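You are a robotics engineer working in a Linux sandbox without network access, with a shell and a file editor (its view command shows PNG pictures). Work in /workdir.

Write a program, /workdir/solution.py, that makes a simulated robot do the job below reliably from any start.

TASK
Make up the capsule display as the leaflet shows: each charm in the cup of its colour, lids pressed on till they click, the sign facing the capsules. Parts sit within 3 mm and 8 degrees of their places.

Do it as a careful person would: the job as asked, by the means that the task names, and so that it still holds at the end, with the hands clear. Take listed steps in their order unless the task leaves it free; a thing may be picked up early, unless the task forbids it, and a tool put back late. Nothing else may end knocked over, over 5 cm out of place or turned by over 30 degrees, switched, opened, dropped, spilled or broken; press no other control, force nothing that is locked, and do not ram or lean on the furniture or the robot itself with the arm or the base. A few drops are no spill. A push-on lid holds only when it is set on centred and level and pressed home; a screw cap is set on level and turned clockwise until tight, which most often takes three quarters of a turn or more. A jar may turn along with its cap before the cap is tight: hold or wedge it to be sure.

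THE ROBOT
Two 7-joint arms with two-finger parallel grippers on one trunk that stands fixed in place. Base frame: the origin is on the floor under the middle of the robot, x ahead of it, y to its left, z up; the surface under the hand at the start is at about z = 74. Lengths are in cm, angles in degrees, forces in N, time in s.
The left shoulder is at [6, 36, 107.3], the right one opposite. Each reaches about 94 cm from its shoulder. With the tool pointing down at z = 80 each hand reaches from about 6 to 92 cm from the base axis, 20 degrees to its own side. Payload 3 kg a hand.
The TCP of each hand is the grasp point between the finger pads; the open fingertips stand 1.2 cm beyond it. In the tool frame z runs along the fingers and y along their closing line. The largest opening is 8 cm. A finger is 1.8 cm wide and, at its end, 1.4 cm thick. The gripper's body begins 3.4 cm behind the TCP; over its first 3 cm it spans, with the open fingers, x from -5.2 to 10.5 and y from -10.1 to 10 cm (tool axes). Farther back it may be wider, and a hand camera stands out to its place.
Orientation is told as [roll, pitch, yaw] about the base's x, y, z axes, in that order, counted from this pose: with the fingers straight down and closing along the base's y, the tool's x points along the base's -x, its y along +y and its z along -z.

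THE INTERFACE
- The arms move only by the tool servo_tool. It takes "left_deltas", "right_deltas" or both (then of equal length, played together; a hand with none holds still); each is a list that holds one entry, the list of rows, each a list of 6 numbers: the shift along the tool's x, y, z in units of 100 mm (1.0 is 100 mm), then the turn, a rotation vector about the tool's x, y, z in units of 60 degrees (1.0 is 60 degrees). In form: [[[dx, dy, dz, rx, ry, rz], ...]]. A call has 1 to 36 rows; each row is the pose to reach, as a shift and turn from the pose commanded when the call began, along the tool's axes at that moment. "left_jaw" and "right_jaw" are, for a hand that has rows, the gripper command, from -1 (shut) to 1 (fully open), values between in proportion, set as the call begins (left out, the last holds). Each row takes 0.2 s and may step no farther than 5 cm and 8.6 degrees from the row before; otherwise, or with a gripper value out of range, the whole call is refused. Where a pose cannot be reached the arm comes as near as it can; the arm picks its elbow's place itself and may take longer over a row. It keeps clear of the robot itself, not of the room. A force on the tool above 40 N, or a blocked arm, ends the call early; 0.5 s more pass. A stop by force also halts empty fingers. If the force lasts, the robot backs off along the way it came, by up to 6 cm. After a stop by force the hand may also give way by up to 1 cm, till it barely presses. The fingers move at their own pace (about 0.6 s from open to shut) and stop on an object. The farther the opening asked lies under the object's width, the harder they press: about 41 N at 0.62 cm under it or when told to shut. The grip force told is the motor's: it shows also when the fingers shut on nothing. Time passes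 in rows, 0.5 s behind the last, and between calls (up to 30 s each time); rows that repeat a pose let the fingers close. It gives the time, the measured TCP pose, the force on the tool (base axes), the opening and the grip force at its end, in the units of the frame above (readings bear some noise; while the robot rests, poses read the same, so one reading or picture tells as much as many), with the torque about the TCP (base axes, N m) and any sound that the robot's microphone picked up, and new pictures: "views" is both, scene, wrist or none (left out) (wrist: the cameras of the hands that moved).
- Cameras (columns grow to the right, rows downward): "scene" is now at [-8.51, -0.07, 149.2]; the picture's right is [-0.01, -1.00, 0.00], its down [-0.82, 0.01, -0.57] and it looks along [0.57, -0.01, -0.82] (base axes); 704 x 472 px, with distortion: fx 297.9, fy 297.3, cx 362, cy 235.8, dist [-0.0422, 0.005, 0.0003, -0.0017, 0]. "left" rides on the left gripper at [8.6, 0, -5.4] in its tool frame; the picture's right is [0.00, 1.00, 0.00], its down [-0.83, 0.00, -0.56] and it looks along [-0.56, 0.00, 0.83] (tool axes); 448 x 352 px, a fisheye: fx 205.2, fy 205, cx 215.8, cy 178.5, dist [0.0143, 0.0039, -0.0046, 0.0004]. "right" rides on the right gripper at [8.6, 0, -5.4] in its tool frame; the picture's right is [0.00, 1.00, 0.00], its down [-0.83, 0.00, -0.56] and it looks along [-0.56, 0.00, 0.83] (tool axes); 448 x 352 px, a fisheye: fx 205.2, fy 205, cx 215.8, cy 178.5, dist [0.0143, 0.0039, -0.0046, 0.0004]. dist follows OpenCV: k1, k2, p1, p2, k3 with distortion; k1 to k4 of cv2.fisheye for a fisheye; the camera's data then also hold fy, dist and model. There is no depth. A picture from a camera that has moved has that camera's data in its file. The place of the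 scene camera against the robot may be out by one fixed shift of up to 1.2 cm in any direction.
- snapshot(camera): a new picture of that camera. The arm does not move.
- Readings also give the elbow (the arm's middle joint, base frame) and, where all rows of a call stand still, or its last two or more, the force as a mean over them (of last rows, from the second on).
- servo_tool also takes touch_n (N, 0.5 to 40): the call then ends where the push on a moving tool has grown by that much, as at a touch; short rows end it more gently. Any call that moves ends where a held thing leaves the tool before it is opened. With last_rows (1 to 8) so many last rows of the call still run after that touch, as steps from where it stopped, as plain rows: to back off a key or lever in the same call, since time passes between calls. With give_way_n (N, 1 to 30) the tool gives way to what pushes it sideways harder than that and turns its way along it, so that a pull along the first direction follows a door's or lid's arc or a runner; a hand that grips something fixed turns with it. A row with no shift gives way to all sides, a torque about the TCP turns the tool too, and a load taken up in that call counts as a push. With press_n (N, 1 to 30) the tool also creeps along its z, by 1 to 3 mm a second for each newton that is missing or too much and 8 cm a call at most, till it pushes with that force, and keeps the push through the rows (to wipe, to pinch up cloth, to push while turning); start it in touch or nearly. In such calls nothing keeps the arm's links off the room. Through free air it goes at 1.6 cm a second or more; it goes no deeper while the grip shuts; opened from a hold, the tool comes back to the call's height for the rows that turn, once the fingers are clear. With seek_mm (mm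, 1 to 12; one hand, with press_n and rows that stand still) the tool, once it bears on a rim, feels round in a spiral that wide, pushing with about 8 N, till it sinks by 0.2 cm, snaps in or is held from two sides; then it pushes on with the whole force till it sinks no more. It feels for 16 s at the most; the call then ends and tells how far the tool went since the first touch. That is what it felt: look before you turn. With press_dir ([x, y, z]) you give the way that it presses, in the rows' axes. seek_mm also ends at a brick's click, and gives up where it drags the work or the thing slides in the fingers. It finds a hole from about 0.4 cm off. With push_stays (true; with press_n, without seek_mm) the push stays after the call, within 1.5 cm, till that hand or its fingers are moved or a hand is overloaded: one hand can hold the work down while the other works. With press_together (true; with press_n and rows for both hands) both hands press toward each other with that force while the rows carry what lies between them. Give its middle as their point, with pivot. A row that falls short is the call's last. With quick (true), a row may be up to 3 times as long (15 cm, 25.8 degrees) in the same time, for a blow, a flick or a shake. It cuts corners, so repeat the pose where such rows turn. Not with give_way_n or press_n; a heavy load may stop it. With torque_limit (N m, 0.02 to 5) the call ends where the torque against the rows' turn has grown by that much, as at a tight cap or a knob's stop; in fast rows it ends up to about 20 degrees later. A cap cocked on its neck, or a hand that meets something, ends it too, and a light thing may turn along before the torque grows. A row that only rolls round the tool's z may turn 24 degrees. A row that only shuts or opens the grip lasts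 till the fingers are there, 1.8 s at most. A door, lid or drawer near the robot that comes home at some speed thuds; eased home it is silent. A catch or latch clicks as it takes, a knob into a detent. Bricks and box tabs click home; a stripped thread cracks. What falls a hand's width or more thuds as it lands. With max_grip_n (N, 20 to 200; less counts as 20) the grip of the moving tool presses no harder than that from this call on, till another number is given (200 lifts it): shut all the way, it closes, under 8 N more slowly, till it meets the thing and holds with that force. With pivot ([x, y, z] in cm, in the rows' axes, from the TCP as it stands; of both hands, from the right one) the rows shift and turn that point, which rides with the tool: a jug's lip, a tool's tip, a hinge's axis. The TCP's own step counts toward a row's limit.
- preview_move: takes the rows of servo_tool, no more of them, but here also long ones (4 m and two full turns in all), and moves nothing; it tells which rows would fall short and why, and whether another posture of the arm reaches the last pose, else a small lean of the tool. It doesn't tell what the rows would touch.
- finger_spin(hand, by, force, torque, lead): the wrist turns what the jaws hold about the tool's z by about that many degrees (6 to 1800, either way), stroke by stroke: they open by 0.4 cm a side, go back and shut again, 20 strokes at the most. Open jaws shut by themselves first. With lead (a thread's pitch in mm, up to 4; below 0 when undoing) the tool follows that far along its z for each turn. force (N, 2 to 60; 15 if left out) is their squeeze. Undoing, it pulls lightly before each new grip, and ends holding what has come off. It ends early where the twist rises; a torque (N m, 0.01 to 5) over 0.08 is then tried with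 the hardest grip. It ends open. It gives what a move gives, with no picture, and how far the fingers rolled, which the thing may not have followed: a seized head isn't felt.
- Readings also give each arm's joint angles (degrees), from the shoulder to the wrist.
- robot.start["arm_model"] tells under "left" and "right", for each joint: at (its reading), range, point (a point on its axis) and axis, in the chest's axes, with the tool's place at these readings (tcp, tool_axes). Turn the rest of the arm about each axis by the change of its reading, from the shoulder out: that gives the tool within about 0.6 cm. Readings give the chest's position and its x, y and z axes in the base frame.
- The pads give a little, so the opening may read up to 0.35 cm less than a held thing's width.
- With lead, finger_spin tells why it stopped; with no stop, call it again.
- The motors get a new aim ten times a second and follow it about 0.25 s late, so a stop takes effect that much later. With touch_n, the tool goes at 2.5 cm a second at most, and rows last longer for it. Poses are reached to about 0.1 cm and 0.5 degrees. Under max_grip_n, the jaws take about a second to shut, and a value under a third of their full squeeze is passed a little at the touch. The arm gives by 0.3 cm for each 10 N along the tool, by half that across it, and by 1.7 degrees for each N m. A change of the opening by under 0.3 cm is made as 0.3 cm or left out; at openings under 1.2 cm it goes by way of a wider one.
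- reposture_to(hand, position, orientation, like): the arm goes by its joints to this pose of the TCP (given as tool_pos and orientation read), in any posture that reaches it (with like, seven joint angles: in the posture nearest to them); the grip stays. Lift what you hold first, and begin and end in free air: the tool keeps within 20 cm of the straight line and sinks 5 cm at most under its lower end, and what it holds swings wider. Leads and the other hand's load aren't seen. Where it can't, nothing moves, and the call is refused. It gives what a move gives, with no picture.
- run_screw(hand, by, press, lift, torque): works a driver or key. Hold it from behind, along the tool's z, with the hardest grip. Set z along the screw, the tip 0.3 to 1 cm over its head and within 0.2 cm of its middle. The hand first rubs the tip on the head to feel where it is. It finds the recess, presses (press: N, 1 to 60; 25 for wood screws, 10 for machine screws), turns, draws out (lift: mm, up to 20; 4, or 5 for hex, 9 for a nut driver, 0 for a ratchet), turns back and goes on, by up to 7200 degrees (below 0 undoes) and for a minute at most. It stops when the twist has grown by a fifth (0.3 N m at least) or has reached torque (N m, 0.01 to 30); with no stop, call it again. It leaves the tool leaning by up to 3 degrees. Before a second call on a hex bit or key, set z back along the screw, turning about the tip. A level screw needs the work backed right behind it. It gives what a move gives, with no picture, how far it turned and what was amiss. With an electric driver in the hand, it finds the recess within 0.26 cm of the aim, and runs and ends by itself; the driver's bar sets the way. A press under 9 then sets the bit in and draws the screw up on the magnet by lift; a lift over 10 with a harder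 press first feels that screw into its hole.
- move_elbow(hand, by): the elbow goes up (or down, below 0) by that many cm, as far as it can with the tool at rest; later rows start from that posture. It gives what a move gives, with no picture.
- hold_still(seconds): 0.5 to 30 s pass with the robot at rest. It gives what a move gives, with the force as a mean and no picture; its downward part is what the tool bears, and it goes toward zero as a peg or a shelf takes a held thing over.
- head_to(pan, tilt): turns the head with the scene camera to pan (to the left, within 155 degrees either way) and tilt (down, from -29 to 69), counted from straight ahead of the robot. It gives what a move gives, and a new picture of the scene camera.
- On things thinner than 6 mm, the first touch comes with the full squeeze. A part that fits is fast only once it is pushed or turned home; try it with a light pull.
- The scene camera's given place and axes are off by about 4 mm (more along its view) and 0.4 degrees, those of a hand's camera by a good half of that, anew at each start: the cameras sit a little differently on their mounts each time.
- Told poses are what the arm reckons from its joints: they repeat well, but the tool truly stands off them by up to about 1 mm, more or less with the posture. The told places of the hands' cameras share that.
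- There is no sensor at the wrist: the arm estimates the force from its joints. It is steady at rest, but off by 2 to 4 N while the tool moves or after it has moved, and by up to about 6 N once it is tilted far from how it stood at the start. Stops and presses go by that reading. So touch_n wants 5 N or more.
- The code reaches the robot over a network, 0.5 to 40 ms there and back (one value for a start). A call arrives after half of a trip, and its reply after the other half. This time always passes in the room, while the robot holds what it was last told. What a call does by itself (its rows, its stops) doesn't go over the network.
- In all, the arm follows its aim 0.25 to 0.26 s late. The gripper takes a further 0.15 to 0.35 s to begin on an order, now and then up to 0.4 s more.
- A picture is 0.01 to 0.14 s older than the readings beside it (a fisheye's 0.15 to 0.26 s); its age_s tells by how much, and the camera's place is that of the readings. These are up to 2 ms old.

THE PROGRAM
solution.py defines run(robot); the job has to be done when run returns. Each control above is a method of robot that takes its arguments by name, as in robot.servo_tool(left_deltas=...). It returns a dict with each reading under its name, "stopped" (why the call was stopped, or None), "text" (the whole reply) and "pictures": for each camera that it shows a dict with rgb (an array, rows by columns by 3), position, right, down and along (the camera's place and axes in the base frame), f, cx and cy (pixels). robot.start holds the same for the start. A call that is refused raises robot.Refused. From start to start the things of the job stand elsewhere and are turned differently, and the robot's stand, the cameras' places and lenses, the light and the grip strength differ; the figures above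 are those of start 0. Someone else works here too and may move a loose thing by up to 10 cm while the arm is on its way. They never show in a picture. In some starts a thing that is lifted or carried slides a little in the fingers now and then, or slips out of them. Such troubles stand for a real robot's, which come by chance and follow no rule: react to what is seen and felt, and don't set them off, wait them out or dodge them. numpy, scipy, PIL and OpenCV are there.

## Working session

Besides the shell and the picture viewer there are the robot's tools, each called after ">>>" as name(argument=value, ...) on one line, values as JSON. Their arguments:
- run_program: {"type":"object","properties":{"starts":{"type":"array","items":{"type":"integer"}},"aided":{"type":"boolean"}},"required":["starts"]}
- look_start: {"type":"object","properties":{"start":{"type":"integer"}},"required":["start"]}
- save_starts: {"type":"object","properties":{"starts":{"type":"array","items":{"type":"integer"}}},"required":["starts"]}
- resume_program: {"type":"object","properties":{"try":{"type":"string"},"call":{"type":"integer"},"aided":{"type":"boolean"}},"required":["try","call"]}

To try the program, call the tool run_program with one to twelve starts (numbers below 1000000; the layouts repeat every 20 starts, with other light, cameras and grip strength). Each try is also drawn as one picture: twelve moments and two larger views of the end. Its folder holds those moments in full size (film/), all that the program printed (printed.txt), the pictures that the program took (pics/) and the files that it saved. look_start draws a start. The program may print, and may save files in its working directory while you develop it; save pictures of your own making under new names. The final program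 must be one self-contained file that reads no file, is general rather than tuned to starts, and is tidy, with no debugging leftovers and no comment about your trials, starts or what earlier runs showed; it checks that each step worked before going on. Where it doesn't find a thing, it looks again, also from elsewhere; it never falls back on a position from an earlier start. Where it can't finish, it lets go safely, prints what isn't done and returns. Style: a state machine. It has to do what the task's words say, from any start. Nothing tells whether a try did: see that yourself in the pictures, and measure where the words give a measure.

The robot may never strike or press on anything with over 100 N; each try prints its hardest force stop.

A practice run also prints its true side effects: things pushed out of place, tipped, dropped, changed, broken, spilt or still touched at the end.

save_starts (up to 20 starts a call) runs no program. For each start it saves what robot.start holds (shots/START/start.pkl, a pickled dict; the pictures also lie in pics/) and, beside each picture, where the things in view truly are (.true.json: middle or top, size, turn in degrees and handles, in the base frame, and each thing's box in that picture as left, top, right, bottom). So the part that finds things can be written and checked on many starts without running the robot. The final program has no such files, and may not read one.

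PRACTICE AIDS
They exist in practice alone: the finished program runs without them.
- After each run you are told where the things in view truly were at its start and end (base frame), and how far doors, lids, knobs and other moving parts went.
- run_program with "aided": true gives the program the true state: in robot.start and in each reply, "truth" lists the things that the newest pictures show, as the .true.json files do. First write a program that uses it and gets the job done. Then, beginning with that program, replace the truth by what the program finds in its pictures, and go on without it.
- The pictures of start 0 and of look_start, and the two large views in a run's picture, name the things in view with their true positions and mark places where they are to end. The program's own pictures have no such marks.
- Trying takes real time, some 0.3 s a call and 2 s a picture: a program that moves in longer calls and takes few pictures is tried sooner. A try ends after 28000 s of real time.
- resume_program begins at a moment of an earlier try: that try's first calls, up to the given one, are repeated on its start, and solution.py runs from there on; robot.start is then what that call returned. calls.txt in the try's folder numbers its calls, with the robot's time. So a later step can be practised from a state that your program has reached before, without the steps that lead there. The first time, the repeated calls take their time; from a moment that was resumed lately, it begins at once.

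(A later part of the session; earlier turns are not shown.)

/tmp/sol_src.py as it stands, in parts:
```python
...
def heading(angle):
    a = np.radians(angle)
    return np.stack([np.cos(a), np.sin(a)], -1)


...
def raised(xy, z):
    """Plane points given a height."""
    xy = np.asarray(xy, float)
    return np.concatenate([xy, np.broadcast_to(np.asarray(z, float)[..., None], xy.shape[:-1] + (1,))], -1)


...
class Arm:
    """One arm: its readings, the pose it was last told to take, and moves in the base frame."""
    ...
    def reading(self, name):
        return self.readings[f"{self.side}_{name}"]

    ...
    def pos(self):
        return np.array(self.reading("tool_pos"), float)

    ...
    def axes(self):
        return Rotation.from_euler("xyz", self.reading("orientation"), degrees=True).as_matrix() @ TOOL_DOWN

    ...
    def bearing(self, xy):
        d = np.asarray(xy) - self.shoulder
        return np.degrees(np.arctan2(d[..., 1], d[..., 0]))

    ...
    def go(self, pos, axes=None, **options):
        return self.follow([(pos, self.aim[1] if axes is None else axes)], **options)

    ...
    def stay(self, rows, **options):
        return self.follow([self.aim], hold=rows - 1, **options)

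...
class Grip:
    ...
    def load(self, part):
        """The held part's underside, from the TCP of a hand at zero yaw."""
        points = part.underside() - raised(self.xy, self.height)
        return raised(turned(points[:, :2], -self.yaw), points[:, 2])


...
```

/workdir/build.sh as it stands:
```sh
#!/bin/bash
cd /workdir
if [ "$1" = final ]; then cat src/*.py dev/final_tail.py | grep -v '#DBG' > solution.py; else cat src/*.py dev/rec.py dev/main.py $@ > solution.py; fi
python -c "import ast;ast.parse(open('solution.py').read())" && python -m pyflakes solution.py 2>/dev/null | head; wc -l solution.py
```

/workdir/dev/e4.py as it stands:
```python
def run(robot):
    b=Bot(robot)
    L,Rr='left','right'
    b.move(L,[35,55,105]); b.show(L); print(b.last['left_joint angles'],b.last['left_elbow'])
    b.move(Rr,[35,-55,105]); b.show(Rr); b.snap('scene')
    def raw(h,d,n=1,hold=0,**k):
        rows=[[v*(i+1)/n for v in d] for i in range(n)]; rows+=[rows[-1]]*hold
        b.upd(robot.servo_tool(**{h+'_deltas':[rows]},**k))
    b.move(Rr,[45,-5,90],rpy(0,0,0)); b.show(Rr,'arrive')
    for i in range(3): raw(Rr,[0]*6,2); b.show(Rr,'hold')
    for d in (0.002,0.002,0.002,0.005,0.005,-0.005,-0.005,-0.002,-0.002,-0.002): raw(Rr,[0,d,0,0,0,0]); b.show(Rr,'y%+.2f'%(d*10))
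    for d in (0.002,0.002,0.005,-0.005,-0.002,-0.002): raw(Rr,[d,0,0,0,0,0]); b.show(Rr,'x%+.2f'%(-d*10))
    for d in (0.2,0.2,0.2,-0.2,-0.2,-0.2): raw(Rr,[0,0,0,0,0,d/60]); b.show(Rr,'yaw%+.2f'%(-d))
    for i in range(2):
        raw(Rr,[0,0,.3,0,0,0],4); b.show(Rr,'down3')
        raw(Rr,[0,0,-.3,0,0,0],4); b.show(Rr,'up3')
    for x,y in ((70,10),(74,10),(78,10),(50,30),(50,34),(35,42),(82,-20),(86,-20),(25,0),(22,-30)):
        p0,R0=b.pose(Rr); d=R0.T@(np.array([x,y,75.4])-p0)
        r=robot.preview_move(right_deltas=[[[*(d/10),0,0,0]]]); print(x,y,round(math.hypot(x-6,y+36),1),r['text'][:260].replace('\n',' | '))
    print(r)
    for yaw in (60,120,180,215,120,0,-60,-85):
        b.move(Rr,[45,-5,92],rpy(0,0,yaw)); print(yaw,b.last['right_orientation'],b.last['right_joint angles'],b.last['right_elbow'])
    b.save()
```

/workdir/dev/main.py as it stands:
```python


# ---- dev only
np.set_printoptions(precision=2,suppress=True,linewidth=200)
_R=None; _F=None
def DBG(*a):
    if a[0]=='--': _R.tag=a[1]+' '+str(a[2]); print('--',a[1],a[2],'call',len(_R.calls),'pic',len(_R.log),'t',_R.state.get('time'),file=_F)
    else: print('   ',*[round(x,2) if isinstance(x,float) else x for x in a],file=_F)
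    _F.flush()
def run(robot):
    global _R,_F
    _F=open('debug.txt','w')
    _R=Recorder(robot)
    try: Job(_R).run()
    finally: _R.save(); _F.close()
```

```bash
cd /workdir && cat dev/calls.py; python dev/calls.py 018_start18 335 344; sed -n 335,345p runs/018_start18/calls.txt | cut -c1-160; cat dev/e1.py | head -20
```

```text
import pickle,sys,numpy as np
name,a,b=sys.argv[1],int(sys.argv[2]),int(sys.argv[3])
st,C=pickle.load(open(f'/workdir/runs/{name}/calls.pkl','rb'))
for k in range(a,min(b,len(C))):
    n,kw,r=C[k]
    if n=='snapshot': print(k,'snap',kw['camera']); continue
    h='left' if 'left_deltas' in kw or kw.get('hand')=='left' else 'right'
    o={x:y for x,y in kw.items() if 'deltas' not in x}
    print(k,n[:5],h[0],len(kw.get(h+'_deltas',[[]])[0]),o,r.get(h+'_tool_pos'),r.get(h+'_orientation'),'w',r.get(h+'_grip_width'),'F',r.get(h+'_force'),'J',np.round(r.get(h+'_joint angles',[])).astype(int).tolist() if 'j' in sys.argv[4:] else '',(r.get('stopped') or '')[:70],r.get('heard',''))
    if 't' in sys.argv[4:]: print('    ',r['text'][:400].replace('\n',' | '))
335 snap right
336 servo r 2 {} [66.82, -15.51, 80.91] [0.1, -0.3, -31.8] w 4.64 F [-0.6, 1.3, -0.3] J   
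337 servo r 9 {'touch_n': 6.0} [66.9, -15.64, 78.99] [0.0, -0.3, -31.8] w 4.64 F [0.5, 0.7, 1.2] J  stopped in row 9 (right hand): the force on the tool changed by as muc 
338 servo r 6 {'press_n': 10.0} [66.95, -15.6, 78.95] [0.1, -0.3, -31.8] w 4.64 F [-3.0, -0.4, 10.1] J   
339 servo r 6 {'press_n': 24.0} [66.97, -15.61, 78.82] [0.1, -0.4, -31.8] w 4.63 F [-9.8, -3.2, 24.9] J   snap
340 servo r 5 {'right_jaw': 0.4075} [66.93, -15.61, 78.88] [0.0, -0.3, -31.8] w 5.63 F [0.2, 1.0, 0.0] J   
341 servo r 5 {} [66.9, -15.64, 81.57] [0.1, -0.3, -31.8] w 5.63 F [0.5, 1.2, -0.5] J   
342 servo r 8 {'right_jaw': 1.0} [73.15, -19.71, 83.06] [0.0, -0.3, -31.8] w 7.99 F [-0.1, 0.7, 0.6] J   
343 snap right
335 632.9 s servo_tool
336 632.9 s snapshot
337 633.9 s servo_tool
338 636.3 s servo_tool
339 638.1 s servo_tool
340 639.8 s servo_tool
341 642.6 s servo_tool
342 644.1 s servo_tool
343 646.4 s servo_tool
344 646.4 s snapshot
345 650.0 s servo_tool
def run(robot):
    b=Bot(robot)
    print([m for m in dir(robot) if not m.startswith('_')])
    L,Rr='left','right'
    b.move(Rr,[50,-35,104]); 
    rep=b.move(L,[60,8,95],rpy(0,-35,0),hold=2); print(rep['text']); print(rep.keys())
    b.snap(L,'leaf')
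    for y,z in ((20,92),(8,92),(-3,92),(20,82.5),(8,82.5),(-3,82.5)):
        b.move(L,[63.5+(z-82.5)*0.35,y,z+1],rpy(0,-35,0),hold=2); b.show(L); b.snap(L,'leaf')
    b.move(L,[56,15,88],rpy(0,0,0),hold=2); b.snap(L,'block')
    b.move(L,[52,18,80],rpy(0,0,0),hold=2); b.snap(L,'block')
    b.move(L,[62,15,81],rpy(0,0,0),hold=2); b.snap(L,'block')
    b.move(L,[37,16,81],rpy(0,0,0),hold=2); b.snap(L,'cups')
    b.move(L,[31,19.3,79],rpy(0,0,0),hold=2); b.snap(L,'cups')
    b.move(L,[31,19.3,75.6],rpy(0,0,0),hold=2); b.snap(L,'cups');b.show(L)
    b.move(L,[31,19.3,82],rpy(0,0,0),hold=2)
    b.move(L,[44,8,79],rpy(0,0,0),hold=2); b.snap(L,'lid')
    b.move(L,[50,35,100]);
    b.move(Rr,[46,-5,90],rpy(0,0,0),hold=2); 
    b.move(Rr,[46,-5,80],rpy(0,0,0),hold=2); b.snap(Rr,'charms')
```

```bash
cd /workdir && cat > dev/e_press.py <<'EOF'


# ---- experiment: one press, resumed
def run(robot):
    h='right'
    def show(tag,r):
        T=robot.snapshot(camera=h)['truth']; p=np.array(r[h+'_tool_pos'])
        near=[t for t in T if np.linalg.norm(np.array(t['centre'][:2])-p[:2])<2 or 'block' in t['name']]
        print(tag,p,r[h+'_force'],r.get('heard',''),*[(t['name'][-9:],t['centre'],t['yaw']) for t in near])
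    def mv(rows,**k): return robot.servo_tool(**{h+'_deltas':[rows]},**k)
    show('start',robot.start)
    Z=[[0]*6]
    for n in (10,14,18,20,22,24):
        r=mv(Z*6,press_n=n); show(n,r)
        if 'snap' in str(r.get('heard')): break
    show('open',mv(Z*5,right_jaw=0.41))
EOF
./build.sh dev/e_press.py
```

```text
1879 solution.py
```

>>> resume_program(try="018_start18", call=338, aided=true)

```text
start 18: the program ran to its end; ended at 647 s after 11 calls; force stops 0; side effects: none; picture: runs/019_start18/film.png
truly, at the start (base frame, cm): capsule display block middle [64.3, -12.7, 75.2], turned -22.0 degrees; capsule cup middle [56.9, 16.1, 75.3], turned -3.0 degrees; heart charm middle [75.4, -26.8, 74.6], turned -159.0 degrees; capsule cup middle [50.4, 32.8, 75.3], turned 73.0 degrees; star charm middle [51.2, 16.1, 74.6], turned -116.0 degrees; capsule cup middle [49.4, 8.3, 75.3], turned 128.0 degrees; dice charm middle [50.5, 1.9, 74.8], turned -111.0 degrees; capsule cup middle [63.7, 5.1, 75.3], turned -131.0 degrees; bear charm middle [69.8, 12.1, 74.6], turned -95.0 degrees; capsule sign middle [74.8, -34.6, 78.8], turned -54.0 degrees; capsule lid middle [49.4, -39.3, 75.3], turned -81.0 degrees; capsule lid middle [64.0, -30.2, 75.3], turned 121.0 degrees; capsule lid middle [55.8, -30.2, 75.3], turned -139.0 degrees; capsule lid middle [47.7, -31.4, 75.3], turned -163.0 degrees; screw-on key ring middle [59.9, 31.5, 77.0], turned -90.0 degrees; star bead middle [60.0, 36.2, 75.4], turned -90.0 degrees
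truly, at the end (base frame, cm): capsule display block middle [64.3, -12.7, 75.2], turned -22.0 degrees; capsule cup middle [54.4, -10.3, 76.7], turned -6.0 degrees; heart charm middle [54.2, -10.6, 76.4], turned -22.0 degrees; capsule cup middle [60.6, -13.0, 76.7], turned 73.0 degrees; star charm middle [60.6, -12.8, 76.4], turned -22.0 degrees; capsule cup middle [66.9, -15.6, 76.7], turned 136.0 degrees; dice charm middle [67.3, -15.8, 76.6], turned -22.0 degrees; capsule cup middle [73.2, -18.2, 76.7], turned -132.0 degrees; bear charm middle [73.2, -18.2, 76.4], turned -19.0 degrees; capsule sign middle [74.8, -34.6, 78.8], turned -54.0 degrees; capsule lid middle [66.9, -15.6, 78.9], turned -75.0 degrees; capsule lid middle [60.6, -13.0, 78.9], turned 119.0 degrees; capsule lid middle [54.4, -10.3, 78.9], turned -159.0 degrees; capsule lid middle [47.7, -31.4, 75.3], turned -163.0 degrees; sign rest middle [74.8, -34.6, 75.1], turned -54.0 degrees; leaflet middle [94.7, -4.6, 87.3], turned -88.0 degrees
start [ 66.9  -15.64  79.  ] [0.5, 0.7, 1.2]  ('lay block', [64.3, -12.7, 75.2], -23.0) ('psule cup', [66.9, -15.6, 76.7], 135.0) ('ice charm', [67.3, -15.9, 76.6], -23.0) ('psule lid', [66.9, -15.6, 79.1], -74.0)
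10 [ 66.94 -15.6   78.96] [-3.1, -0.4, 10.2]  ('lay block', [64.3, -12.7, 75.2], -23.0) ('psule cup', [66.9, -15.6, 76.7], 135.0) ('ice charm', [67.3, -15.9, 76.6], -23.0) ('psule lid', [67.0, -15.6, 79.0], -74.0)
14 [ 67.   -15.57  78.92] [-4.0, -1.0, 13.9]  ('lay block', [64.3, -12.7, 75.2], -23.0) ('psule cup', [67.0, -15.6, 76.7], 136.0) ('ice charm', [67.3, -15.8, 76.6], -23.0) ('psule lid', [67.0, -15.5, 79.0], -75.0)
18 [ 67.   -15.59  78.9 ] [-4.7, -0.2, 19.4]  ('lay block', [64.3, -12.7, 75.2], -22.0) ('psule cup', [67.0, -15.6, 76.7], 136.0) ('ice charm', [67.4, -15.8, 76.6], -23.0) ('psule lid', [67.0, -15.6, 79.0], -75.0)
20 [ 66.95 -15.62  78.83] [-6.7, -0.6, 19.4] snap ('lay block', [64.3, -12.7, 75.2], -22.0) ('psule cup', [67.0, -15.6, 76.7], 136.0) ('ice charm', [67.4, -15.8, 76.6], -22.0) ('psule lid', [67.0, -15.6, 78.9], -75.0)
open [ 66.92 -15.63  78.88] [0.9, 1.5, 0.0]  ('lay block', [64.3, -12.7, 75.2], -22.0) ('psule cup', [66.9, -15.6, 76.7], 136.0) ('ice charm', [67.3, -15.8, 76.6], -22.0) ('psule lid', [66.9, -15.6, 78.9], -75.0)
```

```bash
cd /workdir && grep -n "charm in" runs/018_start18/debug.txt | cut -c1-200; cat src/d3_shapes.py; cat > dev/t_end.py <<'EOF'
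import pickle,numpy as np,glob,sys
np.set_printoptions(precision=2,suppress=True,linewidth=200)
# last true pose of each thing in the block's frame, relative to its well
X={'heart':-10.2,'star':-3.4,'dice':3.4,'bear':10.2}
for f in sorted(glob.glob(f'/workdir/runs/{sys.argv[1]}/log.pkl')):
    log=pickle.load(open(f,'rb')); out={}
    for l in log:
        T=l['truth'] or []
        B=[t for t in T if 'block' in t['name']]
        if not B: continue
        b=B[0]; a=np.radians(b['yaw']); R=np.array([[np.cos(a),np.sin(a)],[-np.sin(a),np.cos(a)]])
        for t in T:
            w=t['name'].split()[0]
            if 'charm' in t['name'] and w in X and 76.2<t['centre'][2]<76.8:
                d=R@(np.array(t['centre'][:2])-b['centre'][:2])-(X[w],-1.8)
                out.setdefault(w,[]).append((l['tag'][:9],np.r_[d,(t['yaw']-b['yaw']+180)%360-180]))
    print(f.split('/')[-2],*[f"| {w} {[x for g,x in v if g=='check_cha'][-1] if w!='bear' and 0 else v[0][1]}>{v[-1][1]}" for w,v in out.items()])
EOF
python dev/t_end.py '01[678]_*'
```

```text
128:    charm in [0.02 0.09] [0.16 0.06] 0.17 0.73 upright
133:    charm in [0.08 0.09] [0.08 0.09] 0.16 0.84 upright
152:    charm in [0.05 0.07] [ 0.07 -0.1 ] -0.24 0.71 upright
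230:    charm in [0.08 0.06] [-0.04  0.05] -0.11 0.98 tipped
264:    charm in [0.04 0.1 ] [0.06 0.38] 2.31 0.67 upright
269:    charm in [0.07 0.11] [ 0.08 -0.14] 3.17 0.58 upright
274:    charm in [0.15 0.08] [0.05 0.04] -2.76 0.72 upright


def heart_outline():
    t = -np.linspace(0, 2 * np.pi, 400)
    y = 13 * np.cos(t) - 5 * np.cos(2 * t) - 2 * np.cos(3 * t) - np.cos(4 * t)
    curve = 0.077 * np.c_[16 * np.sin(t) ** 3, y + 1.3]
    run = np.r_[0, np.cumsum(np.linalg.norm(np.diff(curve, axis=0), axis=1))]
    return curve[np.searchsorted(run, np.linspace(0.25, run[-1] - 0.25, 56))]


def bear_outline():
    angle = np.arange(0, 360, 6.0)
    return heading(angle) * (0.98 + 0.42 * np.exp(-((np.abs(angle - 90) - 42) / 12.0) ** 2))[:, None]


def star_outline():
    return polygon(heading(90 + 36.0 * np.arange(10)) * np.tile([1.25, 0.58], 5)[:, None], 0.12)


def dice_outline():
    return polygon(np.vstack([turned([(0.85, -0.57), (0.85, 0.57)], 90 * k) for k in range(4)]), 0.12)


BEVELLED = [(0.92, 0.0), (1.0, 0.12), (1.0, 1.18), (0.92, 1.3)]
CHARMS = {
    "pink": Solid(stacked(heart_outline(), BEVELLED), "pink"),
    "yellow": Solid(stacked(star_outline(), BEVELLED), "yellow"),
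    "blue": Solid(stacked(dice_outline(), [(0.72, 0.0), (1.0, 0.28), (1.0, 1.42), (0.72, 1.7)]), "blue"),
    "green": Solid(stacked(bear_outline(), BEVELLED), "green"),
}
CUP_PROFILE = [(1.8, 0.0), (2.14, 0.4), (2.33, 1.1), (2.36, 2.1), (2.12, 2.62), (2.05, 2.7)]
CUPS = {colour: Solid(stacked(circle(1.0, 60), CUP_PROFILE), colour) for colour in COLOURS}
LID_PROFILE = [(2.35, 0.0), (2.38, 0.7), (2.2, 1.4), (1.85, 2.1), (1.0, 2.52), (0.3, 2.6)]
LID = Solid(stacked(circle(1.0, 60), LID_PROFILE), "pale")
LID_RING = Solid(stacked(circle(1.0, 60), LID_PROFILE), None, [(raised(circle(2.33, 60), 0.6), "clear")])
SIGN_EDGE = polygon([(4.9, 1.8), (4.9, SIGN_H), (-4.9, SIGN_H), (-4.9, 1.8)], 0.25)[:-38]   # all but its hidden foot
SIGN = Solid([np.insert(SIGN_EDGE, 1, y, axis=1) for y in (SIGN_HALF[1], -SIGN_HALF[1])], "teal")
MOUTH = Solid(stacked(circle(1.0, 60), CUP_PROFILE), None, [(raised(circle(1.81, 60), CUP_H - 0.1), "dark")])
EYELETS = {"yellow": (5, 1.31), "blue": (4, 1.07)}   # charms that only their eyelet gives a front: sides, its place


def measure_charm(view, colour, xy, z):
    """A charm's pose, its y towards the eyelet, and the quality of the fit."""
    pose = best_pose(view, CHARMS[colour], standing(xy, z), np.arange(0, 360, 9.0), 0.6)
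    pose, quality = fit([view], CHARMS[colour], pose, (0, 1, 5), (4, 2))
    if colour in EYELETS:
        sides, place = EYELETS[colour]
        ring = raised((0, place) + 0.21 * heading(np.arange(0, 181, 15.0)), 0.7)
        poses = [pose + (0, 0, 0, 0, 0, 360.0 * k / sides) for k in range(sides)]
        gold = [-view.sample(view.tint, view.project(placed(ring, p)))[:, 1].mean() for p in poses]
        pose = poses[np.argmax(gold)]
    return pose, quality
016_start0 | heart [-0.4 -0.4  2. ]>[-0.2 -0.1 -1. ] | star [0.1 0.1 0. ]>[-0.1  0.2  1. ] | dice [-0.3 -0.3  1. ]>[ 0.1  0.1 -1. ] | bear [-0.2  0.3 -4. ]>[ 0.   0.3 -1. ]
016_start3 | heart [-0.15  0.08  1.  ]>[-0.15  0.08  1.  ] | star [-0.04  0.23  0.  ]>[-0.04  0.23  0.  ] | dice [-0.18 -0.28 -3.  ]>[-0.09  0.11 -1.  ]
016_start7 | heart [ 0.4 -0.1  0. ]>[ 0.2 -0.   2. ] | star [-0.1  0.3  0. ]>[-0.   0.2  3. ] | dice [ 0.  -0.1 -3. ]>[-0.4 -0.  -3. ] | bear [0.  0.1 2. ]>[0.  0.1 2. ]
017_start1
017_start3 | heart [ -0.27   0.01 100.  ]>[  0.14   0.02 179.  ] | star [-0.09  0.04  0.  ]>[0.06 0.21 1.  ] | dice [-0.02 -0.01 -1.  ]>[0.1  0.07 0.  ] | bear [-0.65 -0.4  12.  ]>[-0.2   0.21 -1.  ]
017_start9 | heart [-0.1  0.   0. ]>[-0.1  0.  -1. ] | star [  0.1   0.2 -71. ]>[  0.2   0.3 -73. ] | dice [-0.1  0.6 -3. ]>[-0.1  0.1  0. ] | bear [-0.2 -0.1 -1. ]>[-0.2  0.1 -1. ]
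018_start10 | heart [ 0.02 -0.35  0.  ]>[ 0.13  0.05 -1.  ] | star [ 0.15  0.31 -1.  ]>[ 0.14  0.01 -1.  ]
018_start11 | heart [  0.4  -0.3 -10. ]>[ 0.1 -0.   2. ] | star [0.3 0.3 0. ]>[-0. -0.  0.]
018_start16 | heart [-0.16 -0.48  0.  ]>[ 0.03 -0.18  1.  ] | star [0.03 0.24 0.  ]>[0.03 0.04 1.  ]
018_start18 | heart [-0.14 -0.11  0.  ]>[ 0.05 -0.04  0.  ] | star [-0.09  0.28  0.  ]>[0.04 0.23 0.  ] | dice [ 0.04 -0.05 -1.  ]>[ 0.58 -0.04 -1.  ] | bear [ 0.04 -0.32 -2.  ]>[ 0.06 -0.1   4.  ]
018_start4 | heart [ 0.3 -0.2  1. ]>[ 0.  -0.1 -1. ] | star [-0.5  0.   0. ]>[0.1 0.2 0. ]
018_start6 | heart [ 0.1  -0.18 -1.  ]>[-0.11 -0.24 -2.  ] | star [0.06 0.15 1.  ]>[ 0.03 -0.04  2.  ] | dice [-0.05  0.09  1.  ]>[ 0.   -0.22  1.  ] | bear [-0.07 -0.09  0.  ]>[ 0.14 -0.02  0.  ]
```

```bash
cd /workdir && cat > dev/t_seq.py <<'EOF'
import pickle,numpy as np,glob,sys
log=pickle.load(open(f'/workdir/runs/{sys.argv[1]}/log.pkl','rb')); last=None
for k,l in enumerate(log):
    t=[t for t in l['truth'] or [] if sys.argv[2] in t['name']]
    if t and (t[0]['centre'],t[0]['yaw'])!=last or (t and k>int(sys.argv[3])): last=t[0]['centre'],t[0]['yaw']; print(k,l['call'],l['tag'],*last)
EOF
python dev/t_seq.py 018_start18 heart 90 | tail -14; python dev/t_seq.py 018_start18 dice 100 | tail -9
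```

```text
104 334 take ('lid', 'blue') [54.1, -10.6, 76.4] -22.0
105 336 line_up ('lid', 'blue') [54.1, -10.6, 76.4] -22.0
106 344 check_lid ('lid', 'blue') [54.2, -10.6, 76.4] -22.0
107 346 locate ('lid', 'green') [54.2, -10.6, 76.4] -22.0
108 348 approach ('lid', 'green') [54.2, -10.6, 76.4] -22.0
109 350 approach ('lid', 'green') [54.2, -10.6, 76.4] -22.0
110 355 take ('lid', 'green') [54.2, -10.6, 76.4] -22.0
111 357 line_up ('lid', 'green') [54.2, -10.6, 76.4] -22.0
112 365 check_lid ('lid', 'green') [54.2, -10.6, 76.4] -22.0
113 367 locate ('sign', 'teal') [54.2, -10.6, 76.4] -22.0
114 369 approach ('sign', 'teal') [54.2, -10.6, 76.4] -22.0
115 374 take ('sign', 'teal') [54.2, -10.6, 76.4] -22.0
116 376 line_up ('sign', 'teal') [54.2, -10.6, 76.4] -22.0
117 390 check_sign ('sign', 'teal') [54.2, -10.5, 76.4] -22.0
109 350 approach ('lid', 'green') [67.3, -15.9, 76.6] -23.0
110 355 take ('lid', 'green') [67.3, -15.9, 76.6] -23.0
111 357 line_up ('lid', 'green') [67.3, -15.9, 76.6] -23.0
112 365 check_lid ('lid', 'green') [67.3, -15.9, 76.6] -23.0
113 367 locate ('sign', 'teal') [67.3, -15.9, 76.6] -23.0
114 369 approach ('sign', 'teal') [67.3, -15.9, 76.6] -23.0
115 374 take ('sign', 'teal') [67.3, -15.9, 76.6] -23.0
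116 376 line_up ('sign', 'teal') [67.3, -15.9, 76.6] -23.0
117 390 check_sign ('sign', 'teal') [67.3, -15.8, 76.6] -23.0
```

```bash
cd /workdir && python - <<'EOF'
import pickle,numpy as np
st,C=pickle.load(open('/workdir/runs/018_start18/calls.pkl','rb'))
print(np.round(C[337][1]['right_deltas'][0],4)[[0,1,-2,-1]].tolist()); print(C[337][2]['text'][:700])
EOF
cat > dev/e_press.py <<'EOF'


# ---- experiment: one press, resumed
def run(robot):
    h='right'
    def show(tag,r):
        T=robot.snapshot(camera=h)['truth']; p=np.array(r[h+'_tool_pos'])
        near=[t for t in T if np.linalg.norm(np.array(t['centre'][:2])-p[:2])<2]
        print(tag,p,r[h+'_force'],r.get('heard',''),*[(t['name'][-4:],t['centre']) for t in near])
    def mv(rows,**k): return robot.servo_tool(**{h+'_deltas':[rows]},**k)
    show('start',robot.start)
    st=[0.0,0,0]
    r=mv([[-0.0137,-0.022,0.1,0,0,0]]*2); show('a',r)
    for n in range(9):
        r=mv([[0,0,0.015,0,0,0]]*2); show(n,r)
        if r[h+'_force'][2]>6: break
EOF
python - <<'EOF'
import pickle,numpy as np
st,C=pickle.load(open('/workdir/runs/018_start18/calls.pkl','rb'))
d=C[337][1]['right_deltas'][0][-1]
s=open('/workdir/dev/e_press.py').read().replace('-0.0137,-0.022',f'{d[0]:.4f},{d[1]:.4f}')
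open('/workdir/dev/e_press.py','w').write(s)
EOF
./build.sh dev/e_press.py
```

```text
[[-0.0009, -0.0014, 0.0281, 0.0, 0.0, 0.0], [-0.0018, -0.0027, 0.0562, 0.0, 0.0, 0.0], [-0.0071, -0.0109, 0.225, 0.0, 0.0, 0.0], [-0.0071, -0.0109, 0.225, 0.0, 0.0, 0.0]]
time: 636.3
left_tool_pos: [37.99, 52.95, 103.89]
left_orientation: [0.0, -0.3, 0.0]
left_force: [1.3, 2.2, 0.7]
left_torque: [-0.32, 0.06, -0.11]
left_grip_width: 7.97
left_finger_force: 0.0
left_joint angles: [-37.2, -31.7, 9.1, 154.3, 5.8, 56.9, -32.6]
left_elbow: [-0.9, 29.1, 138.48]
right_tool_pos: [66.9, -15.64, 78.99]
right_orientation: [0.0, -0.3, -31.8]
right_force: [0.5, 0.7, 1.2]
right_torque: [-0.07, 0.16, 0.0]
right_grip_width: 4.64
right_finger_force: 38.3
right_joint angles: [8.8, 40.2, 10.0, 105.1, -11.5, 35.4, 57.7]
right_elbow: [32.09, -30.48, 126.18]
right joints allow a turn about the tool's z of: [100.0, -290.0]
chest position: [0.01, -0.0, 107.31]
chest axes: [[1.0, 0.0
1879 solution.py
```

>>> resume_program(try="018_start18", call=337, aided=true)

```text
start 18: the program ran to its end; ended at 644 s after 21 calls; force stops 0; side effects: cd lid0 is still touched; picture: runs/020_start18/film.png
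truly, at the start (base frame, cm): capsule display block middle [64.3, -12.7, 75.2], turned -22.0 degrees; capsule cup middle [56.9, 16.1, 75.3], turned -3.0 degrees; heart charm middle [75.4, -26.8, 74.6], turned -159.0 degrees; capsule cup middle [50.4, 32.8, 75.3], turned 73.0 degrees; star charm middle [51.2, 16.1, 74.6], turned -116.0 degrees; capsule cup middle [49.4, 8.3, 75.3], turned 128.0 degrees; dice charm middle [50.5, 1.9, 74.8], turned -111.0 degrees; capsule cup middle [63.7, 5.1, 75.3], turned -131.0 degrees; bear charm middle [69.8, 12.1, 74.6], turned -95.0 degrees; capsule sign middle [74.8, -34.6, 78.8], turned -54.0 degrees; capsule lid middle [49.4, -39.3, 75.3], turned -81.0 degrees; capsule lid middle [64.0, -30.2, 75.3], turned 121.0 degrees; capsule lid middle [55.8, -30.2, 75.3], turned -139.0 degrees; capsule lid middle [47.7, -31.4, 75.3], turned -163.0 degrees; screw-on key ring middle [59.9, 31.5, 77.0], turned -90.0 degrees; star bead middle [60.0, 36.2, 75.4], turned -90.0 degrees
truly, at the end (base frame, cm): capsule display block middle [64.3, -12.7, 75.2], turned -23.0 degrees; capsule cup middle [54.4, -10.3, 76.7], turned -6.0 degrees; heart charm middle [54.1, -10.6, 76.4], turned -22.0 degrees; capsule cup middle [60.6, -13.0, 76.7], turned 73.0 degrees; star charm middle [60.5, -12.8, 76.4], turned -22.0 degrees; capsule cup middle [66.9, -15.6, 76.7], turned 135.0 degrees; dice charm middle [66.9, -15.7, 76.6], turned -23.0 degrees; capsule cup middle [73.2, -18.2, 76.7], turned -132.0 degrees; bear charm middle [73.1, -18.2, 76.4], turned -19.0 degrees; capsule sign middle [74.8, -34.6, 78.8], turned -54.0 degrees; capsule lid middle [66.9, -15.6, 79.0], turned -74.0 degrees; capsule lid middle [60.6, -13.0, 78.9], turned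 119.0 degrees; capsule lid middle [54.4, -10.3, 78.9], turned -159.0 degrees; capsule lid middle [47.7, -31.4, 75.3], turned -163.0 degrees; sign rest middle [74.8, -34.6, 75.1], turned -54.0 degrees; leaflet middle [94.7, -4.6, 87.3], turned -88.0 degrees
start [ 66.82 -15.54  80.92] [-0.6, 1.3, -0.3]  (' cup', [66.8, -15.6, 76.7]) ('harm', [66.8, -15.6, 76.6]) (' lid', [66.9, -15.5, 81.0])
a [ 66.81 -15.65  79.94] [0.2, 1.2, 0.8]  (' cup', [66.8, -15.6, 76.7]) ('harm', [66.8, -15.6, 76.6]) (' lid', [66.9, -15.6, 80.0])
0 [ 66.82 -15.67  79.83] [0.4, 1.1, 0.8]  (' cup', [66.8, -15.6, 76.7]) ('harm', [66.8, -15.6, 76.6]) (' lid', [66.8, -15.6, 79.9])
1 [ 66.81 -15.65  79.7 ] [0.5, 0.9, 0.4]  (' cup', [66.8, -15.6, 76.7]) ('harm', [66.8, -15.6, 76.6]) (' lid', [66.9, -15.6, 79.7])
2 [ 66.81 -15.65  79.53] [0.4, 0.7, 0.3]  (' cup', [66.8, -15.6, 76.7]) ('harm', [66.8, -15.6, 76.6]) (' lid', [66.9, -15.6, 79.6])
3 [ 66.8  -15.66  79.37] [0.3, 0.8, 0.4]  (' cup', [66.8, -15.6, 76.7]) ('harm', [66.8, -15.6, 76.6]) (' lid', [66.9, -15.6, 79.4])
4 [ 66.84 -15.65  79.14] [0.2, 0.7, -0.4]  (' cup', [66.8, -15.6, 76.7]) ('harm', [66.9, -15.7, 76.6]) (' lid', [66.9, -15.6, 79.2])
5 [ 66.83 -15.63  79.06] [0.4, 0.8, -0.3]  (' cup', [66.8, -15.6, 76.7]) ('harm', [66.9, -15.7, 76.6]) (' lid', [66.9, -15.6, 79.1])
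6 [ 66.83 -15.64  78.99] [0.5, 1.2, 1.5]  (' cup', [66.8, -15.6, 76.7]) ('harm', [66.9, -15.7, 76.6]) (' lid', [66.9, -15.6, 79.0])
7 [ 66.85 -15.63  78.97] [0.1, 0.9, 3.8]  (' cup', [66.9, -15.6, 76.7]) ('harm', [66.9, -15.7, 76.6]) (' lid', [66.9, -15.6, 79.0])
8 [ 66.89 -15.64  78.97] [-1.0, 1.9, 7.4]  (' cup', [66.9, -15.6, 76.7]) ('harm', [66.9, -15.7, 76.6]) (' lid', [66.9, -15.6, 79.0])
```

```bash
cd /workdir && cat > dev/e_press.py <<'EOF'


# ---- experiment: one press, resumed
def run(robot):
    arm=Arm(robot,'right',dict(robot.start)) if 'arm_model' in robot.start else None
    C=np.array([66.82,-15.62])
    def truth():
        T=robot.snapshot(camera='right')['truth']
        g=lambda w:np.array([t for t in T if w in t['name'] and np.linalg.norm(np.array(t['centre'][:2])-C)<2][0]['centre'])
        return g('cup'),g('charm'),g('lid')
    arm.go(raised(C,79.9),hold=1)
    a=truth()
    f=lambda v:'%.1f,%.1f'%tuple(v[:2])
    for step in (0.3,0.07):
      for d in ((0,0),(.1,0),(-.1,0),(0,.1),(0,-.1),(0,0),(.2,0),(-.2,0)):
        arm.go(raised(C+d,79.9),hold=1)
        arm.go(raised(C+d,78.7),step=step,hold=1,touch_n=6.0); p=arm.pos-(*C,79); b=truth()
        arm.go(raised(C+d,79.9),step=0.1,hold=1); c=truth()
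        print(step,d,p.round(2),'dn cup',f(b[0]-a[0]),'ch',f(b[1]-a[1]),'up cup',f(c[0]-b[0]),'ch',f(c[1]-b[1]),'at',f(c[1][:2]-C))
        a=c
EOF
./build.sh dev/e_press.py
```

```text
1883 solution.py
```

>>> resume_program(try="018_start18", call=337, aided=true)

```text
start 18: the program ran to its end; ended at 737 s after 82 calls; force stops 0; side effects: cd lid0 is still touched; picture: runs/021_start18/film.png
truly, at the start (base frame, cm): capsule display block middle [64.3, -12.7, 75.2], turned -22.0 degrees; capsule cup middle [56.9, 16.1, 75.3], turned -3.0 degrees; heart charm middle [75.4, -26.8, 74.6], turned -159.0 degrees; capsule cup middle [50.4, 32.8, 75.3], turned 73.0 degrees; star charm middle [51.2, 16.1, 74.6], turned -116.0 degrees; capsule cup middle [49.4, 8.3, 75.3], turned 128.0 degrees; dice charm middle [50.5, 1.9, 74.8], turned -111.0 degrees; capsule cup middle [63.7, 5.1, 75.3], turned -131.0 degrees; bear charm middle [69.8, 12.1, 74.6], turned -95.0 degrees; capsule sign middle [74.8, -34.6, 78.8], turned -54.0 degrees; capsule lid middle [49.4, -39.3, 75.3], turned -81.0 degrees; capsule lid middle [64.0, -30.2, 75.3], turned 121.0 degrees; capsule lid middle [55.8, -30.2, 75.3], turned -139.0 degrees; capsule lid middle [47.7, -31.4, 75.3], turned -163.0 degrees; screw-on key ring middle [59.9, 31.5, 77.0], turned -90.0 degrees; star bead middle [60.0, 36.2, 75.4], turned -90.0 degrees
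truly, at the end (base frame, cm): capsule display block middle [64.4, -12.7, 75.2], turned -22.0 degrees; capsule cup middle [54.4, -10.4, 76.7], turned -6.0 degrees; heart charm middle [54.2, -10.6, 76.4], turned -22.0 degrees; capsule cup middle [60.6, -13.0, 76.7], turned 73.0 degrees; star charm middle [60.6, -12.8, 76.4], turned -22.0 degrees; capsule cup middle [67.0, -15.5, 76.7], turned 143.0 degrees; dice charm middle [67.4, -15.6, 76.6], turned -11.0 degrees; capsule cup middle [73.2, -18.2, 76.7], turned -132.0 degrees; capsule sign middle [74.8, -34.6, 78.8], turned -54.0 degrees; capsule lid middle [66.7, -15.6, 79.9], turned -75.0 degrees; capsule lid middle [60.6, -13.0, 78.9], turned 119.0 degrees; capsule lid middle [54.4, -10.4, 78.9], turned -159.0 degrees; capsule lid middle [47.7, -31.4, 75.3], turned -163.0 degrees; sign rest middle [74.8, -34.6, 75.1], turned -54.0 degrees; leaflet middle [94.7, -4.6, 87.3], turned -88.0 degrees; letter bead middle [59.9, 45.4, 75.6], turned -95.0 degrees
0.3 (0, 0) [0.01 0.   0.01] dn cup 0.1,0.0 ch 0.1,-0.1 up cup 0.0,0.0 ch 0.0,0.0 at 0.1,-0.1
0.3 (0.1, 0) [0.1  0.02 0.01] dn cup 0.0,0.0 ch 0.2,-0.1 up cup 0.0,0.0 ch 0.0,0.0 at 0.3,-0.2
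0.3 (-0.1, 0) [-0.04  0.02  0.  ] dn cup -0.1,0.0 ch -0.2,0.0 up cup 0.0,0.0 ch 0.0,0.0 at 0.1,-0.2
0.3 (0, 0.1) [0.07 0.05 0.01] dn cup 0.1,0.0 ch 0.4,0.3 up cup 0.0,0.0 ch 0.0,0.0 at 0.5,0.1
0.3 (0, -0.1) [ 0.07 -0.11  0.03] dn cup 0.0,-0.1 ch -0.1,-0.2 up cup 0.0,0.0 ch 0.0,0.0 at 0.4,-0.1
0.3 (0, 0) [ 0.12 -0.07  0.  ] dn cup 0.0,0.0 ch 0.0,0.1 up cup 0.0,0.0 ch 0.0,0.0 at 0.4,0.0
0.3 (0.2, 0) [ 0.25 -0.06  0.17] dn cup 0.1,0.1 ch 0.1,0.0 up cup -0.1,0.0 ch -0.1,0.1 at 0.4,0.1
0.3 (-0.2, 0) [-0.02 -0.05  0.29] dn cup 0.0,0.1 ch 0.0,0.0 up cup 0.0,0.0 ch 0.0,0.0 at 0.4,0.1
0.07 (0, 0) [ 0.06 -0.04 -0.02] dn cup 0.0,-0.1 ch 0.0,-0.2 up cup 0.0,0.0 ch -0.1,0.0 at 0.3,-0.1
0.07 (0.1, 0) [ 0.11 -0.04  0.01] dn cup 0.0,0.0 ch 0.1,0.0 up cup 0.0,0.0 ch 0.0,0.0 at 0.4,-0.1
0.07 (-0.1, 0) [-0.05 -0.03  0.01] dn cup -0.1,0.0 ch -0.1,0.0 up cup 0.0,0.0 ch 0.0,0.0 at 0.3,-0.1
0.07 (0, 0.1) [ 0.05  0.02 -0.01] dn cup 0.1,0.0 ch 0.2,0.1 up cup 0.0,0.1 ch 0.0,0.0 at 0.5,0.0
0.07 (0, -0.1) [ 0.08 -0.12  0.01] dn cup 0.0,-0.2 ch 0.0,-0.1 up cup 0.0,0.0 ch 0.0,0.0 at 0.5,-0.1
0.07 (0, 0) [ 0.04 -0.06  0.02] dn cup 0.0,0.0 ch 0.0,0.0 up cup 0.0,0.1 ch 0.0,0.0 at 0.5,-0.1
0.07 (0.2, 0) [0.19 0.02 0.  ] dn cup 0.1,0.0 ch 0.1,0.1 up cup 0.0,0.1 ch 0.0,0.0 at 0.6,0.0
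0.07 (-0.2, 0) [-0.09  0.01  0.36] dn cup 0.0,-0.1 ch 0.0,0.0 up cup 0.0,0.1 ch 0.0,0.0 at 0.6,0.0
```

```bash
cd /workdir && cat > dev/e_press.py <<'EOF'


# ---- experiment: one press, resumed
def run(robot):
    arm=Arm(robot,'right',dict(robot.start))
    C=np.array([66.80,-15.62]); U=heading(arm.bearing(C))
    def truth():
        T=robot.snapshot(camera='right')['truth']
        g=lambda w:np.array([t for t in T if w in t['name'] and np.linalg.norm(np.array(t['centre'][:2])-C)<2][0]['centre'])
        return g('cup'),g('charm'),g('lid')
    f=lambda v:'%.2f,%.2f'%tuple(v[:2])
    def sink():
        for z in (80.3,79.9,79.6,78.75):
            t=arm.go(raised(arm.aim[0][:2]+C-arm.pos[:2],z),step=0.05,hold=1,touch_n=6.0)
            if t: break
    for mode in ('pos.3','press.009','press0','pos.3','pos0'):
        arm.go(raised(C,80.8),step=0.1,hold=1); a=truth()
        sink(); b=truth(); s=f'{mode} sunk {f(arm.pos[:2]-C)} z{arm.pos[2]:.2f} F{arm.reading("force")} cup {f(b[0][:2]-C)} ch {f(b[1]-a[1])} |'
        k=float(mode.lstrip('pores') or 0)
        if mode.startswith('pos'):
            for n in range(3):
                arm.robot.servo_tool
                d=raised(-k*0.2*U,-0.2); rows=[[*(arm.axes.T@d*j/4/10),0,0,0] for j in (1,2,3,4,4,4)]
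                r=robot.servo_tool(right_deltas=[rows]); arm.readings.update(r); s+=f' {f(arm.pos[:2]-C)} {arm.reading("force")}{r.get("heard","")}'
            arm.aim=arm.pos+(0,0,-0.5),arm.aim[1]
        else:
            for n in (9,16):
                arm.go(arm.aim[0]-raised(k*8*U,0),step=0.04,hold=4,press_n=n); s+=f' {f(arm.pos[:2]-C)} {arm.reading("force")}{arm.heard}'
        c=truth(); print(s,'cup',f(c[0]-b[0]),'ch',f(c[1]-b[1]))
        if 'snap' in s: break
EOF
./build.sh dev/e_press.py
```

```text
1893 solution.py
```

>>> resume_program(try="018_start18", call=337, aided=true)

```text
start 18: the program ran to its end; ended at 735 s after 53 calls; force stops 0; side effects: cd lid0 is still touched; picture: runs/022_start18/film.png
truly, at the start (base frame, cm): capsule display block middle [64.3, -12.7, 75.2], turned -22.0 degrees; capsule cup middle [56.9, 16.1, 75.3], turned -3.0 degrees; heart charm middle [75.4, -26.8, 74.6], turned -159.0 degrees; capsule cup middle [50.4, 32.8, 75.3], turned 73.0 degrees; star charm middle [51.2, 16.1, 74.6], turned -116.0 degrees; capsule cup middle [49.4, 8.3, 75.3], turned 128.0 degrees; dice charm middle [50.5, 1.9, 74.8], turned -111.0 degrees; capsule cup middle [63.7, 5.1, 75.3], turned -131.0 degrees; bear charm middle [69.8, 12.1, 74.6], turned -95.0 degrees; capsule sign middle [74.8, -34.6, 78.8], turned -54.0 degrees; capsule lid middle [49.4, -39.3, 75.3], turned -81.0 degrees; capsule lid middle [64.0, -30.2, 75.3], turned 121.0 degrees; capsule lid middle [55.8, -30.2, 75.3], turned -139.0 degrees; capsule lid middle [47.7, -31.4, 75.3], turned -163.0 degrees; screw-on key ring middle [59.9, 31.5, 77.0], turned -90.0 degrees; star bead middle [60.0, 36.2, 75.4], turned -90.0 degrees
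truly, at the end (base frame, cm): capsule display block middle [64.3, -12.7, 75.2], turned -22.0 degrees; capsule cup middle [54.4, -10.3, 76.7], turned -6.0 degrees; heart charm middle [54.2, -10.6, 76.4], turned -22.0 degrees; capsule cup middle [60.6, -13.0, 76.7], turned 73.0 degrees; star charm middle [60.6, -12.8, 76.4], turned -22.0 degrees; capsule cup middle [66.9, -15.6, 76.7], turned 137.0 degrees; dice charm middle [67.1, -15.6, 76.6], turned -22.0 degrees; capsule cup middle [73.2, -18.2, 76.7], turned -132.0 degrees; capsule sign middle [74.8, -34.6, 78.8], turned -54.0 degrees; capsule lid middle [67.0, -15.6, 79.0], turned -75.0 degrees; capsule lid middle [60.6, -13.0, 78.9], turned 119.0 degrees; capsule lid middle [54.4, -10.3, 78.9], turned -159.0 degrees; capsule lid middle [47.7, -31.4, 75.3], turned -163.0 degrees; sign rest middle [74.8, -34.6, 75.1], turned -54.0 degrees; leaflet middle [94.7, -4.6, 87.3], turned -88.0 degrees; letter bead middle [59.9, 45.4, 75.6], turned -95.0 degrees
pos.3 sunk 0.09,0.03 z78.98 F[-0.3, 0.2, 3.9] cup 0.10,0.02 ch 0.10,-0.10 | 0.07,0.05 [0.0, -0.4, 7.6] 0.04,0.03 [1.2, 1.0, 10.8] 0.03,0.02 [1.0, 0.8, 13.0] cup 0.00,0.00 ch 0.00,0.00
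press.009 sunk 0.04,0.01 z78.97 F[0.8, 1.0, 5.2] cup 0.10,0.02 ch 0.20,0.00 | 0.04,-0.02 [1.2, 1.1, 8.5] 0.06,-0.01 [0.6, 0.8, 15.5] cup 0.00,0.00 ch 0.00,0.00
press0 sunk 0.10,0.02 z78.97 F[-0.1, 0.5, 4.4] cup 0.10,0.02 ch 0.30,0.10 | 0.12,0.02 [-0.9, 0.1, 8.6] 0.15,0.04 [-3.8, -1.2, 15.9] cup 0.00,0.00 ch 0.00,0.00
pos.3 sunk 0.04,-0.03 z78.98 F[-0.1, 0.2, 4.6] cup 0.10,0.02 ch 0.00,0.00 | 0.00,0.01 [0.5, 0.3, 8.1] 0.02,-0.01 [-0.5, 0.6, 11.7] 0.01,-0.02 [0.6, 0.4, 15.2] cup 0.00,0.00 ch 0.00,0.00
pos0 sunk 0.04,0.05 z78.95 F[0.5, -0.5, 3.9] cup 0.10,0.12 ch 0.20,0.20 | 0.06,0.04 [0.8, -1.3, 7.4] 0.11,0.00 [0.1, -0.1, 11.0] 0.14,0.02 [-1.9, -1.0, 15.0] cup 0.00,-0.10 ch 0.10,-0.10
```

```bash
cd /workdir && cat > dev/e_press.py <<'EOF'


# ---- experiment: one press, resumed
def run(robot):
    arm=Arm(robot,'right',dict(robot.start))
    C=np.array([66.80,-15.62]); U=heading(arm.bearing(C))
    def truth():
        T=robot.snapshot(camera='right')['truth']
        g=lambda w:np.array([t for t in T if w in t['name'] and np.linalg.norm(np.array(t['centre'][:2])-C)<2][0]['centre'])
        return g('cup'),g('charm'),g('lid')
    f=lambda v:'%.1f,%.1f'%tuple(v[:2]+1e-6)
    a=truth()
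    for d in ((0,0),(.1,0),(-.15,0),(0,.12),(0,-.12),(0,0),(-.1,-.1),(.1,.1),(0,0)):
        s=f'{d}'
        for z in (80.0,79.7,79.42): arm.go(raised(arm.aim[0][:2]+C+d-arm.pos[:2],z),step=0.15,hold=1,touch_n=6.0)
        b=truth(); s+=f' off {f(b[2]-b[0])} z{b[2][2]} ch {f(b[1]-a[1])}'
        arm.stay(5,width=5.6); a=truth(); s+=f' |drop z{a[2][2]} off {f(a[2]-a[0])} cup {f(a[0]-b[0])} ch {f(a[1]-b[1])}'
        arm.go(raised(arm.aim[0][:2]+a[2][:2]-arm.pos[:2],78.95),hold=2)
        arm.stay(8,width=0.0,max_grip_n=20); b=truth(); s+=f' |grip cup {f(b[0]-a[0])} ch {f(b[1]-a[1])}'
        arm.go(raised(arm.aim[0][:2],80.3),step=0.1,hold=1); a=truth(); s+=f' |lift cup {f(a[0]-b[0])} ch {f(a[1]-b[1])}'
        print(s)
EOF
./build.sh dev/e_press.py
```

```text
1884 solution.py
```

>>> resume_program(try="018_start18", call=337, aided=true)

```text
start 18: the program ran to its end; ended at 756 s after 100 calls; force stops 0; side effects: cd lid0 is still touched; picture: runs/023_start18/film.png
truly, at the start (base frame, cm): capsule display block middle [64.3, -12.7, 75.2], turned -22.0 degrees; capsule cup middle [56.9, 16.1, 75.3], turned -3.0 degrees; heart charm middle [75.4, -26.8, 74.6], turned -159.0 degrees; capsule cup middle [50.4, 32.8, 75.3], turned 73.0 degrees; star charm middle [51.2, 16.1, 74.6], turned -116.0 degrees; capsule cup middle [49.4, 8.3, 75.3], turned 128.0 degrees; dice charm middle [50.5, 1.9, 74.8], turned -111.0 degrees; capsule cup middle [63.7, 5.1, 75.3], turned -131.0 degrees; bear charm middle [69.8, 12.1, 74.6], turned -95.0 degrees; capsule sign middle [74.8, -34.6, 78.8], turned -54.0 degrees; capsule lid middle [49.4, -39.3, 75.3], turned -81.0 degrees; capsule lid middle [64.0, -30.2, 75.3], turned 121.0 degrees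; capsule lid middle [55.8, -30.2, 75.3], turned -139.0 degrees; capsule lid middle [47.7, -31.4, 75.3], turned -163.0 degrees; screw-on key ring middle [59.9, 31.5, 77.0], turned -90.0 degrees; star bead middle [60.0, 36.2, 75.4], turned -90.0 degrees
truly, at the end (base frame, cm): capsule display block middle [64.3, -12.7, 75.2], turned -23.0 degrees; capsule cup middle [54.4, -10.3, 76.7], turned -6.0 degrees; heart charm middle [54.1, -10.6, 76.4], turned -22.0 degrees; capsule cup middle [60.6, -13.0, 76.7], turned 73.0 degrees; star charm middle [60.5, -12.8, 76.4], turned -22.0 degrees; capsule cup middle [67.0, -15.6, 76.7], turned 142.0 degrees; dice charm middle [66.5, -15.4, 76.6], turned -20.0 degrees; capsule cup middle [73.2, -18.2, 76.7], turned -132.0 degrees; bear charm middle [73.1, -18.2, 76.4], turned -19.0 degrees; capsule sign middle [74.8, -34.6, 78.8], turned -54.0 degrees; capsule lid middle [67.0, -15.5, 80.4], turned -75.0 degrees; capsule lid middle [60.6, -13.0, 78.9], turned 119.0 degrees; capsule lid middle [54.4, -10.3, 78.9], turned -159.0 degrees; capsule lid middle [47.7, -31.4, 75.3], turned -163.0 degrees; sign rest middle [74.8, -34.6, 75.1], turned -54.0 degrees; leaflet middle [94.7, -4.6, 87.3], turned -88.0 degrees
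(0, 0) off 0.1,0.0 z79.5 ch 0.0,0.0 |drop z79.0 off 0.0,0.0 cup 0.0,0.0 ch 0.0,0.0 |grip cup 0.0,0.0 ch 0.0,0.0 |lift cup 0.0,0.0 ch 0.0,0.0
(0.1, 0) off 0.1,0.0 z79.5 ch 0.0,0.0 |drop z79.0 off 0.0,0.0 cup 0.0,0.1 ch 0.1,-0.1 |grip cup 0.2,-0.1 ch 0.1,0.0 |lift cup 0.0,0.0 ch 0.0,0.0
(-0.15, 0) off -0.1,-0.1 z79.6 ch 0.0,0.0 |drop z79.0 off 0.0,0.0 cup 0.0,0.0 ch 0.0,0.0 |grip cup 0.0,0.0 ch 0.0,0.0 |lift cup 0.0,0.0 ch 0.0,0.0
(0, 0.12) off -0.2,0.2 z79.5 ch 0.0,0.0 |drop z79.0 off -0.1,0.0 cup 0.0,0.0 ch -0.1,0.1 |grip cup 0.0,0.0 ch 0.0,0.0 |lift cup 0.0,0.0 ch 0.0,0.0
(0, -0.12) off -0.1,-0.2 z79.5 ch 0.0,0.0 |drop z79.0 off 0.0,0.0 cup 0.0,0.0 ch 0.0,-0.1 |grip cup 0.0,0.0 ch 0.0,0.0 |lift cup 0.0,0.0 ch 0.0,0.0
(0, 0) off -0.1,0.1 z79.5 ch 0.0,0.0 |drop z79.0 off 0.0,0.1 cup 0.0,0.0 ch -0.1,0.0 |grip cup 0.0,0.1 ch 0.0,0.0 |lift cup -0.1,-0.1 ch 0.0,0.0
(-0.1, -0.1) off -0.2,-0.1 z79.5 ch 0.0,0.0 |drop z79.0 off 0.0,0.0 cup 0.1,0.0 ch -0.2,0.2 |grip cup 0.0,0.1 ch 0.0,0.1 |lift cup 0.0,-0.1 ch 0.0,0.0
(0.1, 0.1) off -0.1,0.3 z79.6 ch 0.0,0.0 |drop z79.0 off 0.0,0.1 cup 0.0,0.0 ch 0.0,0.0 |grip cup 0.0,0.0 ch 0.0,0.1 |lift cup 0.0,0.0 ch 0.0,0.0
(0, 0) off -0.2,-0.1 z79.5 ch 0.0,0.0 |drop z79.0 off 0.0,0.0 cup 0.0,0.0 ch -0.1,-0.1 |grip cup 0.0,0.1 ch 0.0,0.0 |lift cup 0.0,-0.1 ch 0.0,0.0
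```

```bash
cd /workdir && cat dev/show.py; python dev/show.py 1.5 2 018_start18:105,106,94,100
```

```text
from ds import *
# usage: show.py scale cols name:k name:k ...
sc,cols=float(sys.argv[1]),int(sys.argv[2]); ims=[];lab=[]; C={}
for a in sys.argv[3:]:
    n,ks=a.split(':')
    if n not in C: C[n]=pickle.load(open(f'/workdir/runs/{n}/log.pkl','rb'))
    for k in ks.split(','):
        l=C[n][int(k)]; ims.append(cv2.resize(l['pic']['rgb'],None,fx=sc,fy=sc,interpolation=cv2.INTER_CUBIC)); lab.append(f"{n[4:]} {k} {l['tag']}")
sheet(ims,cols,'/workdir/v/a.png',lab)
```

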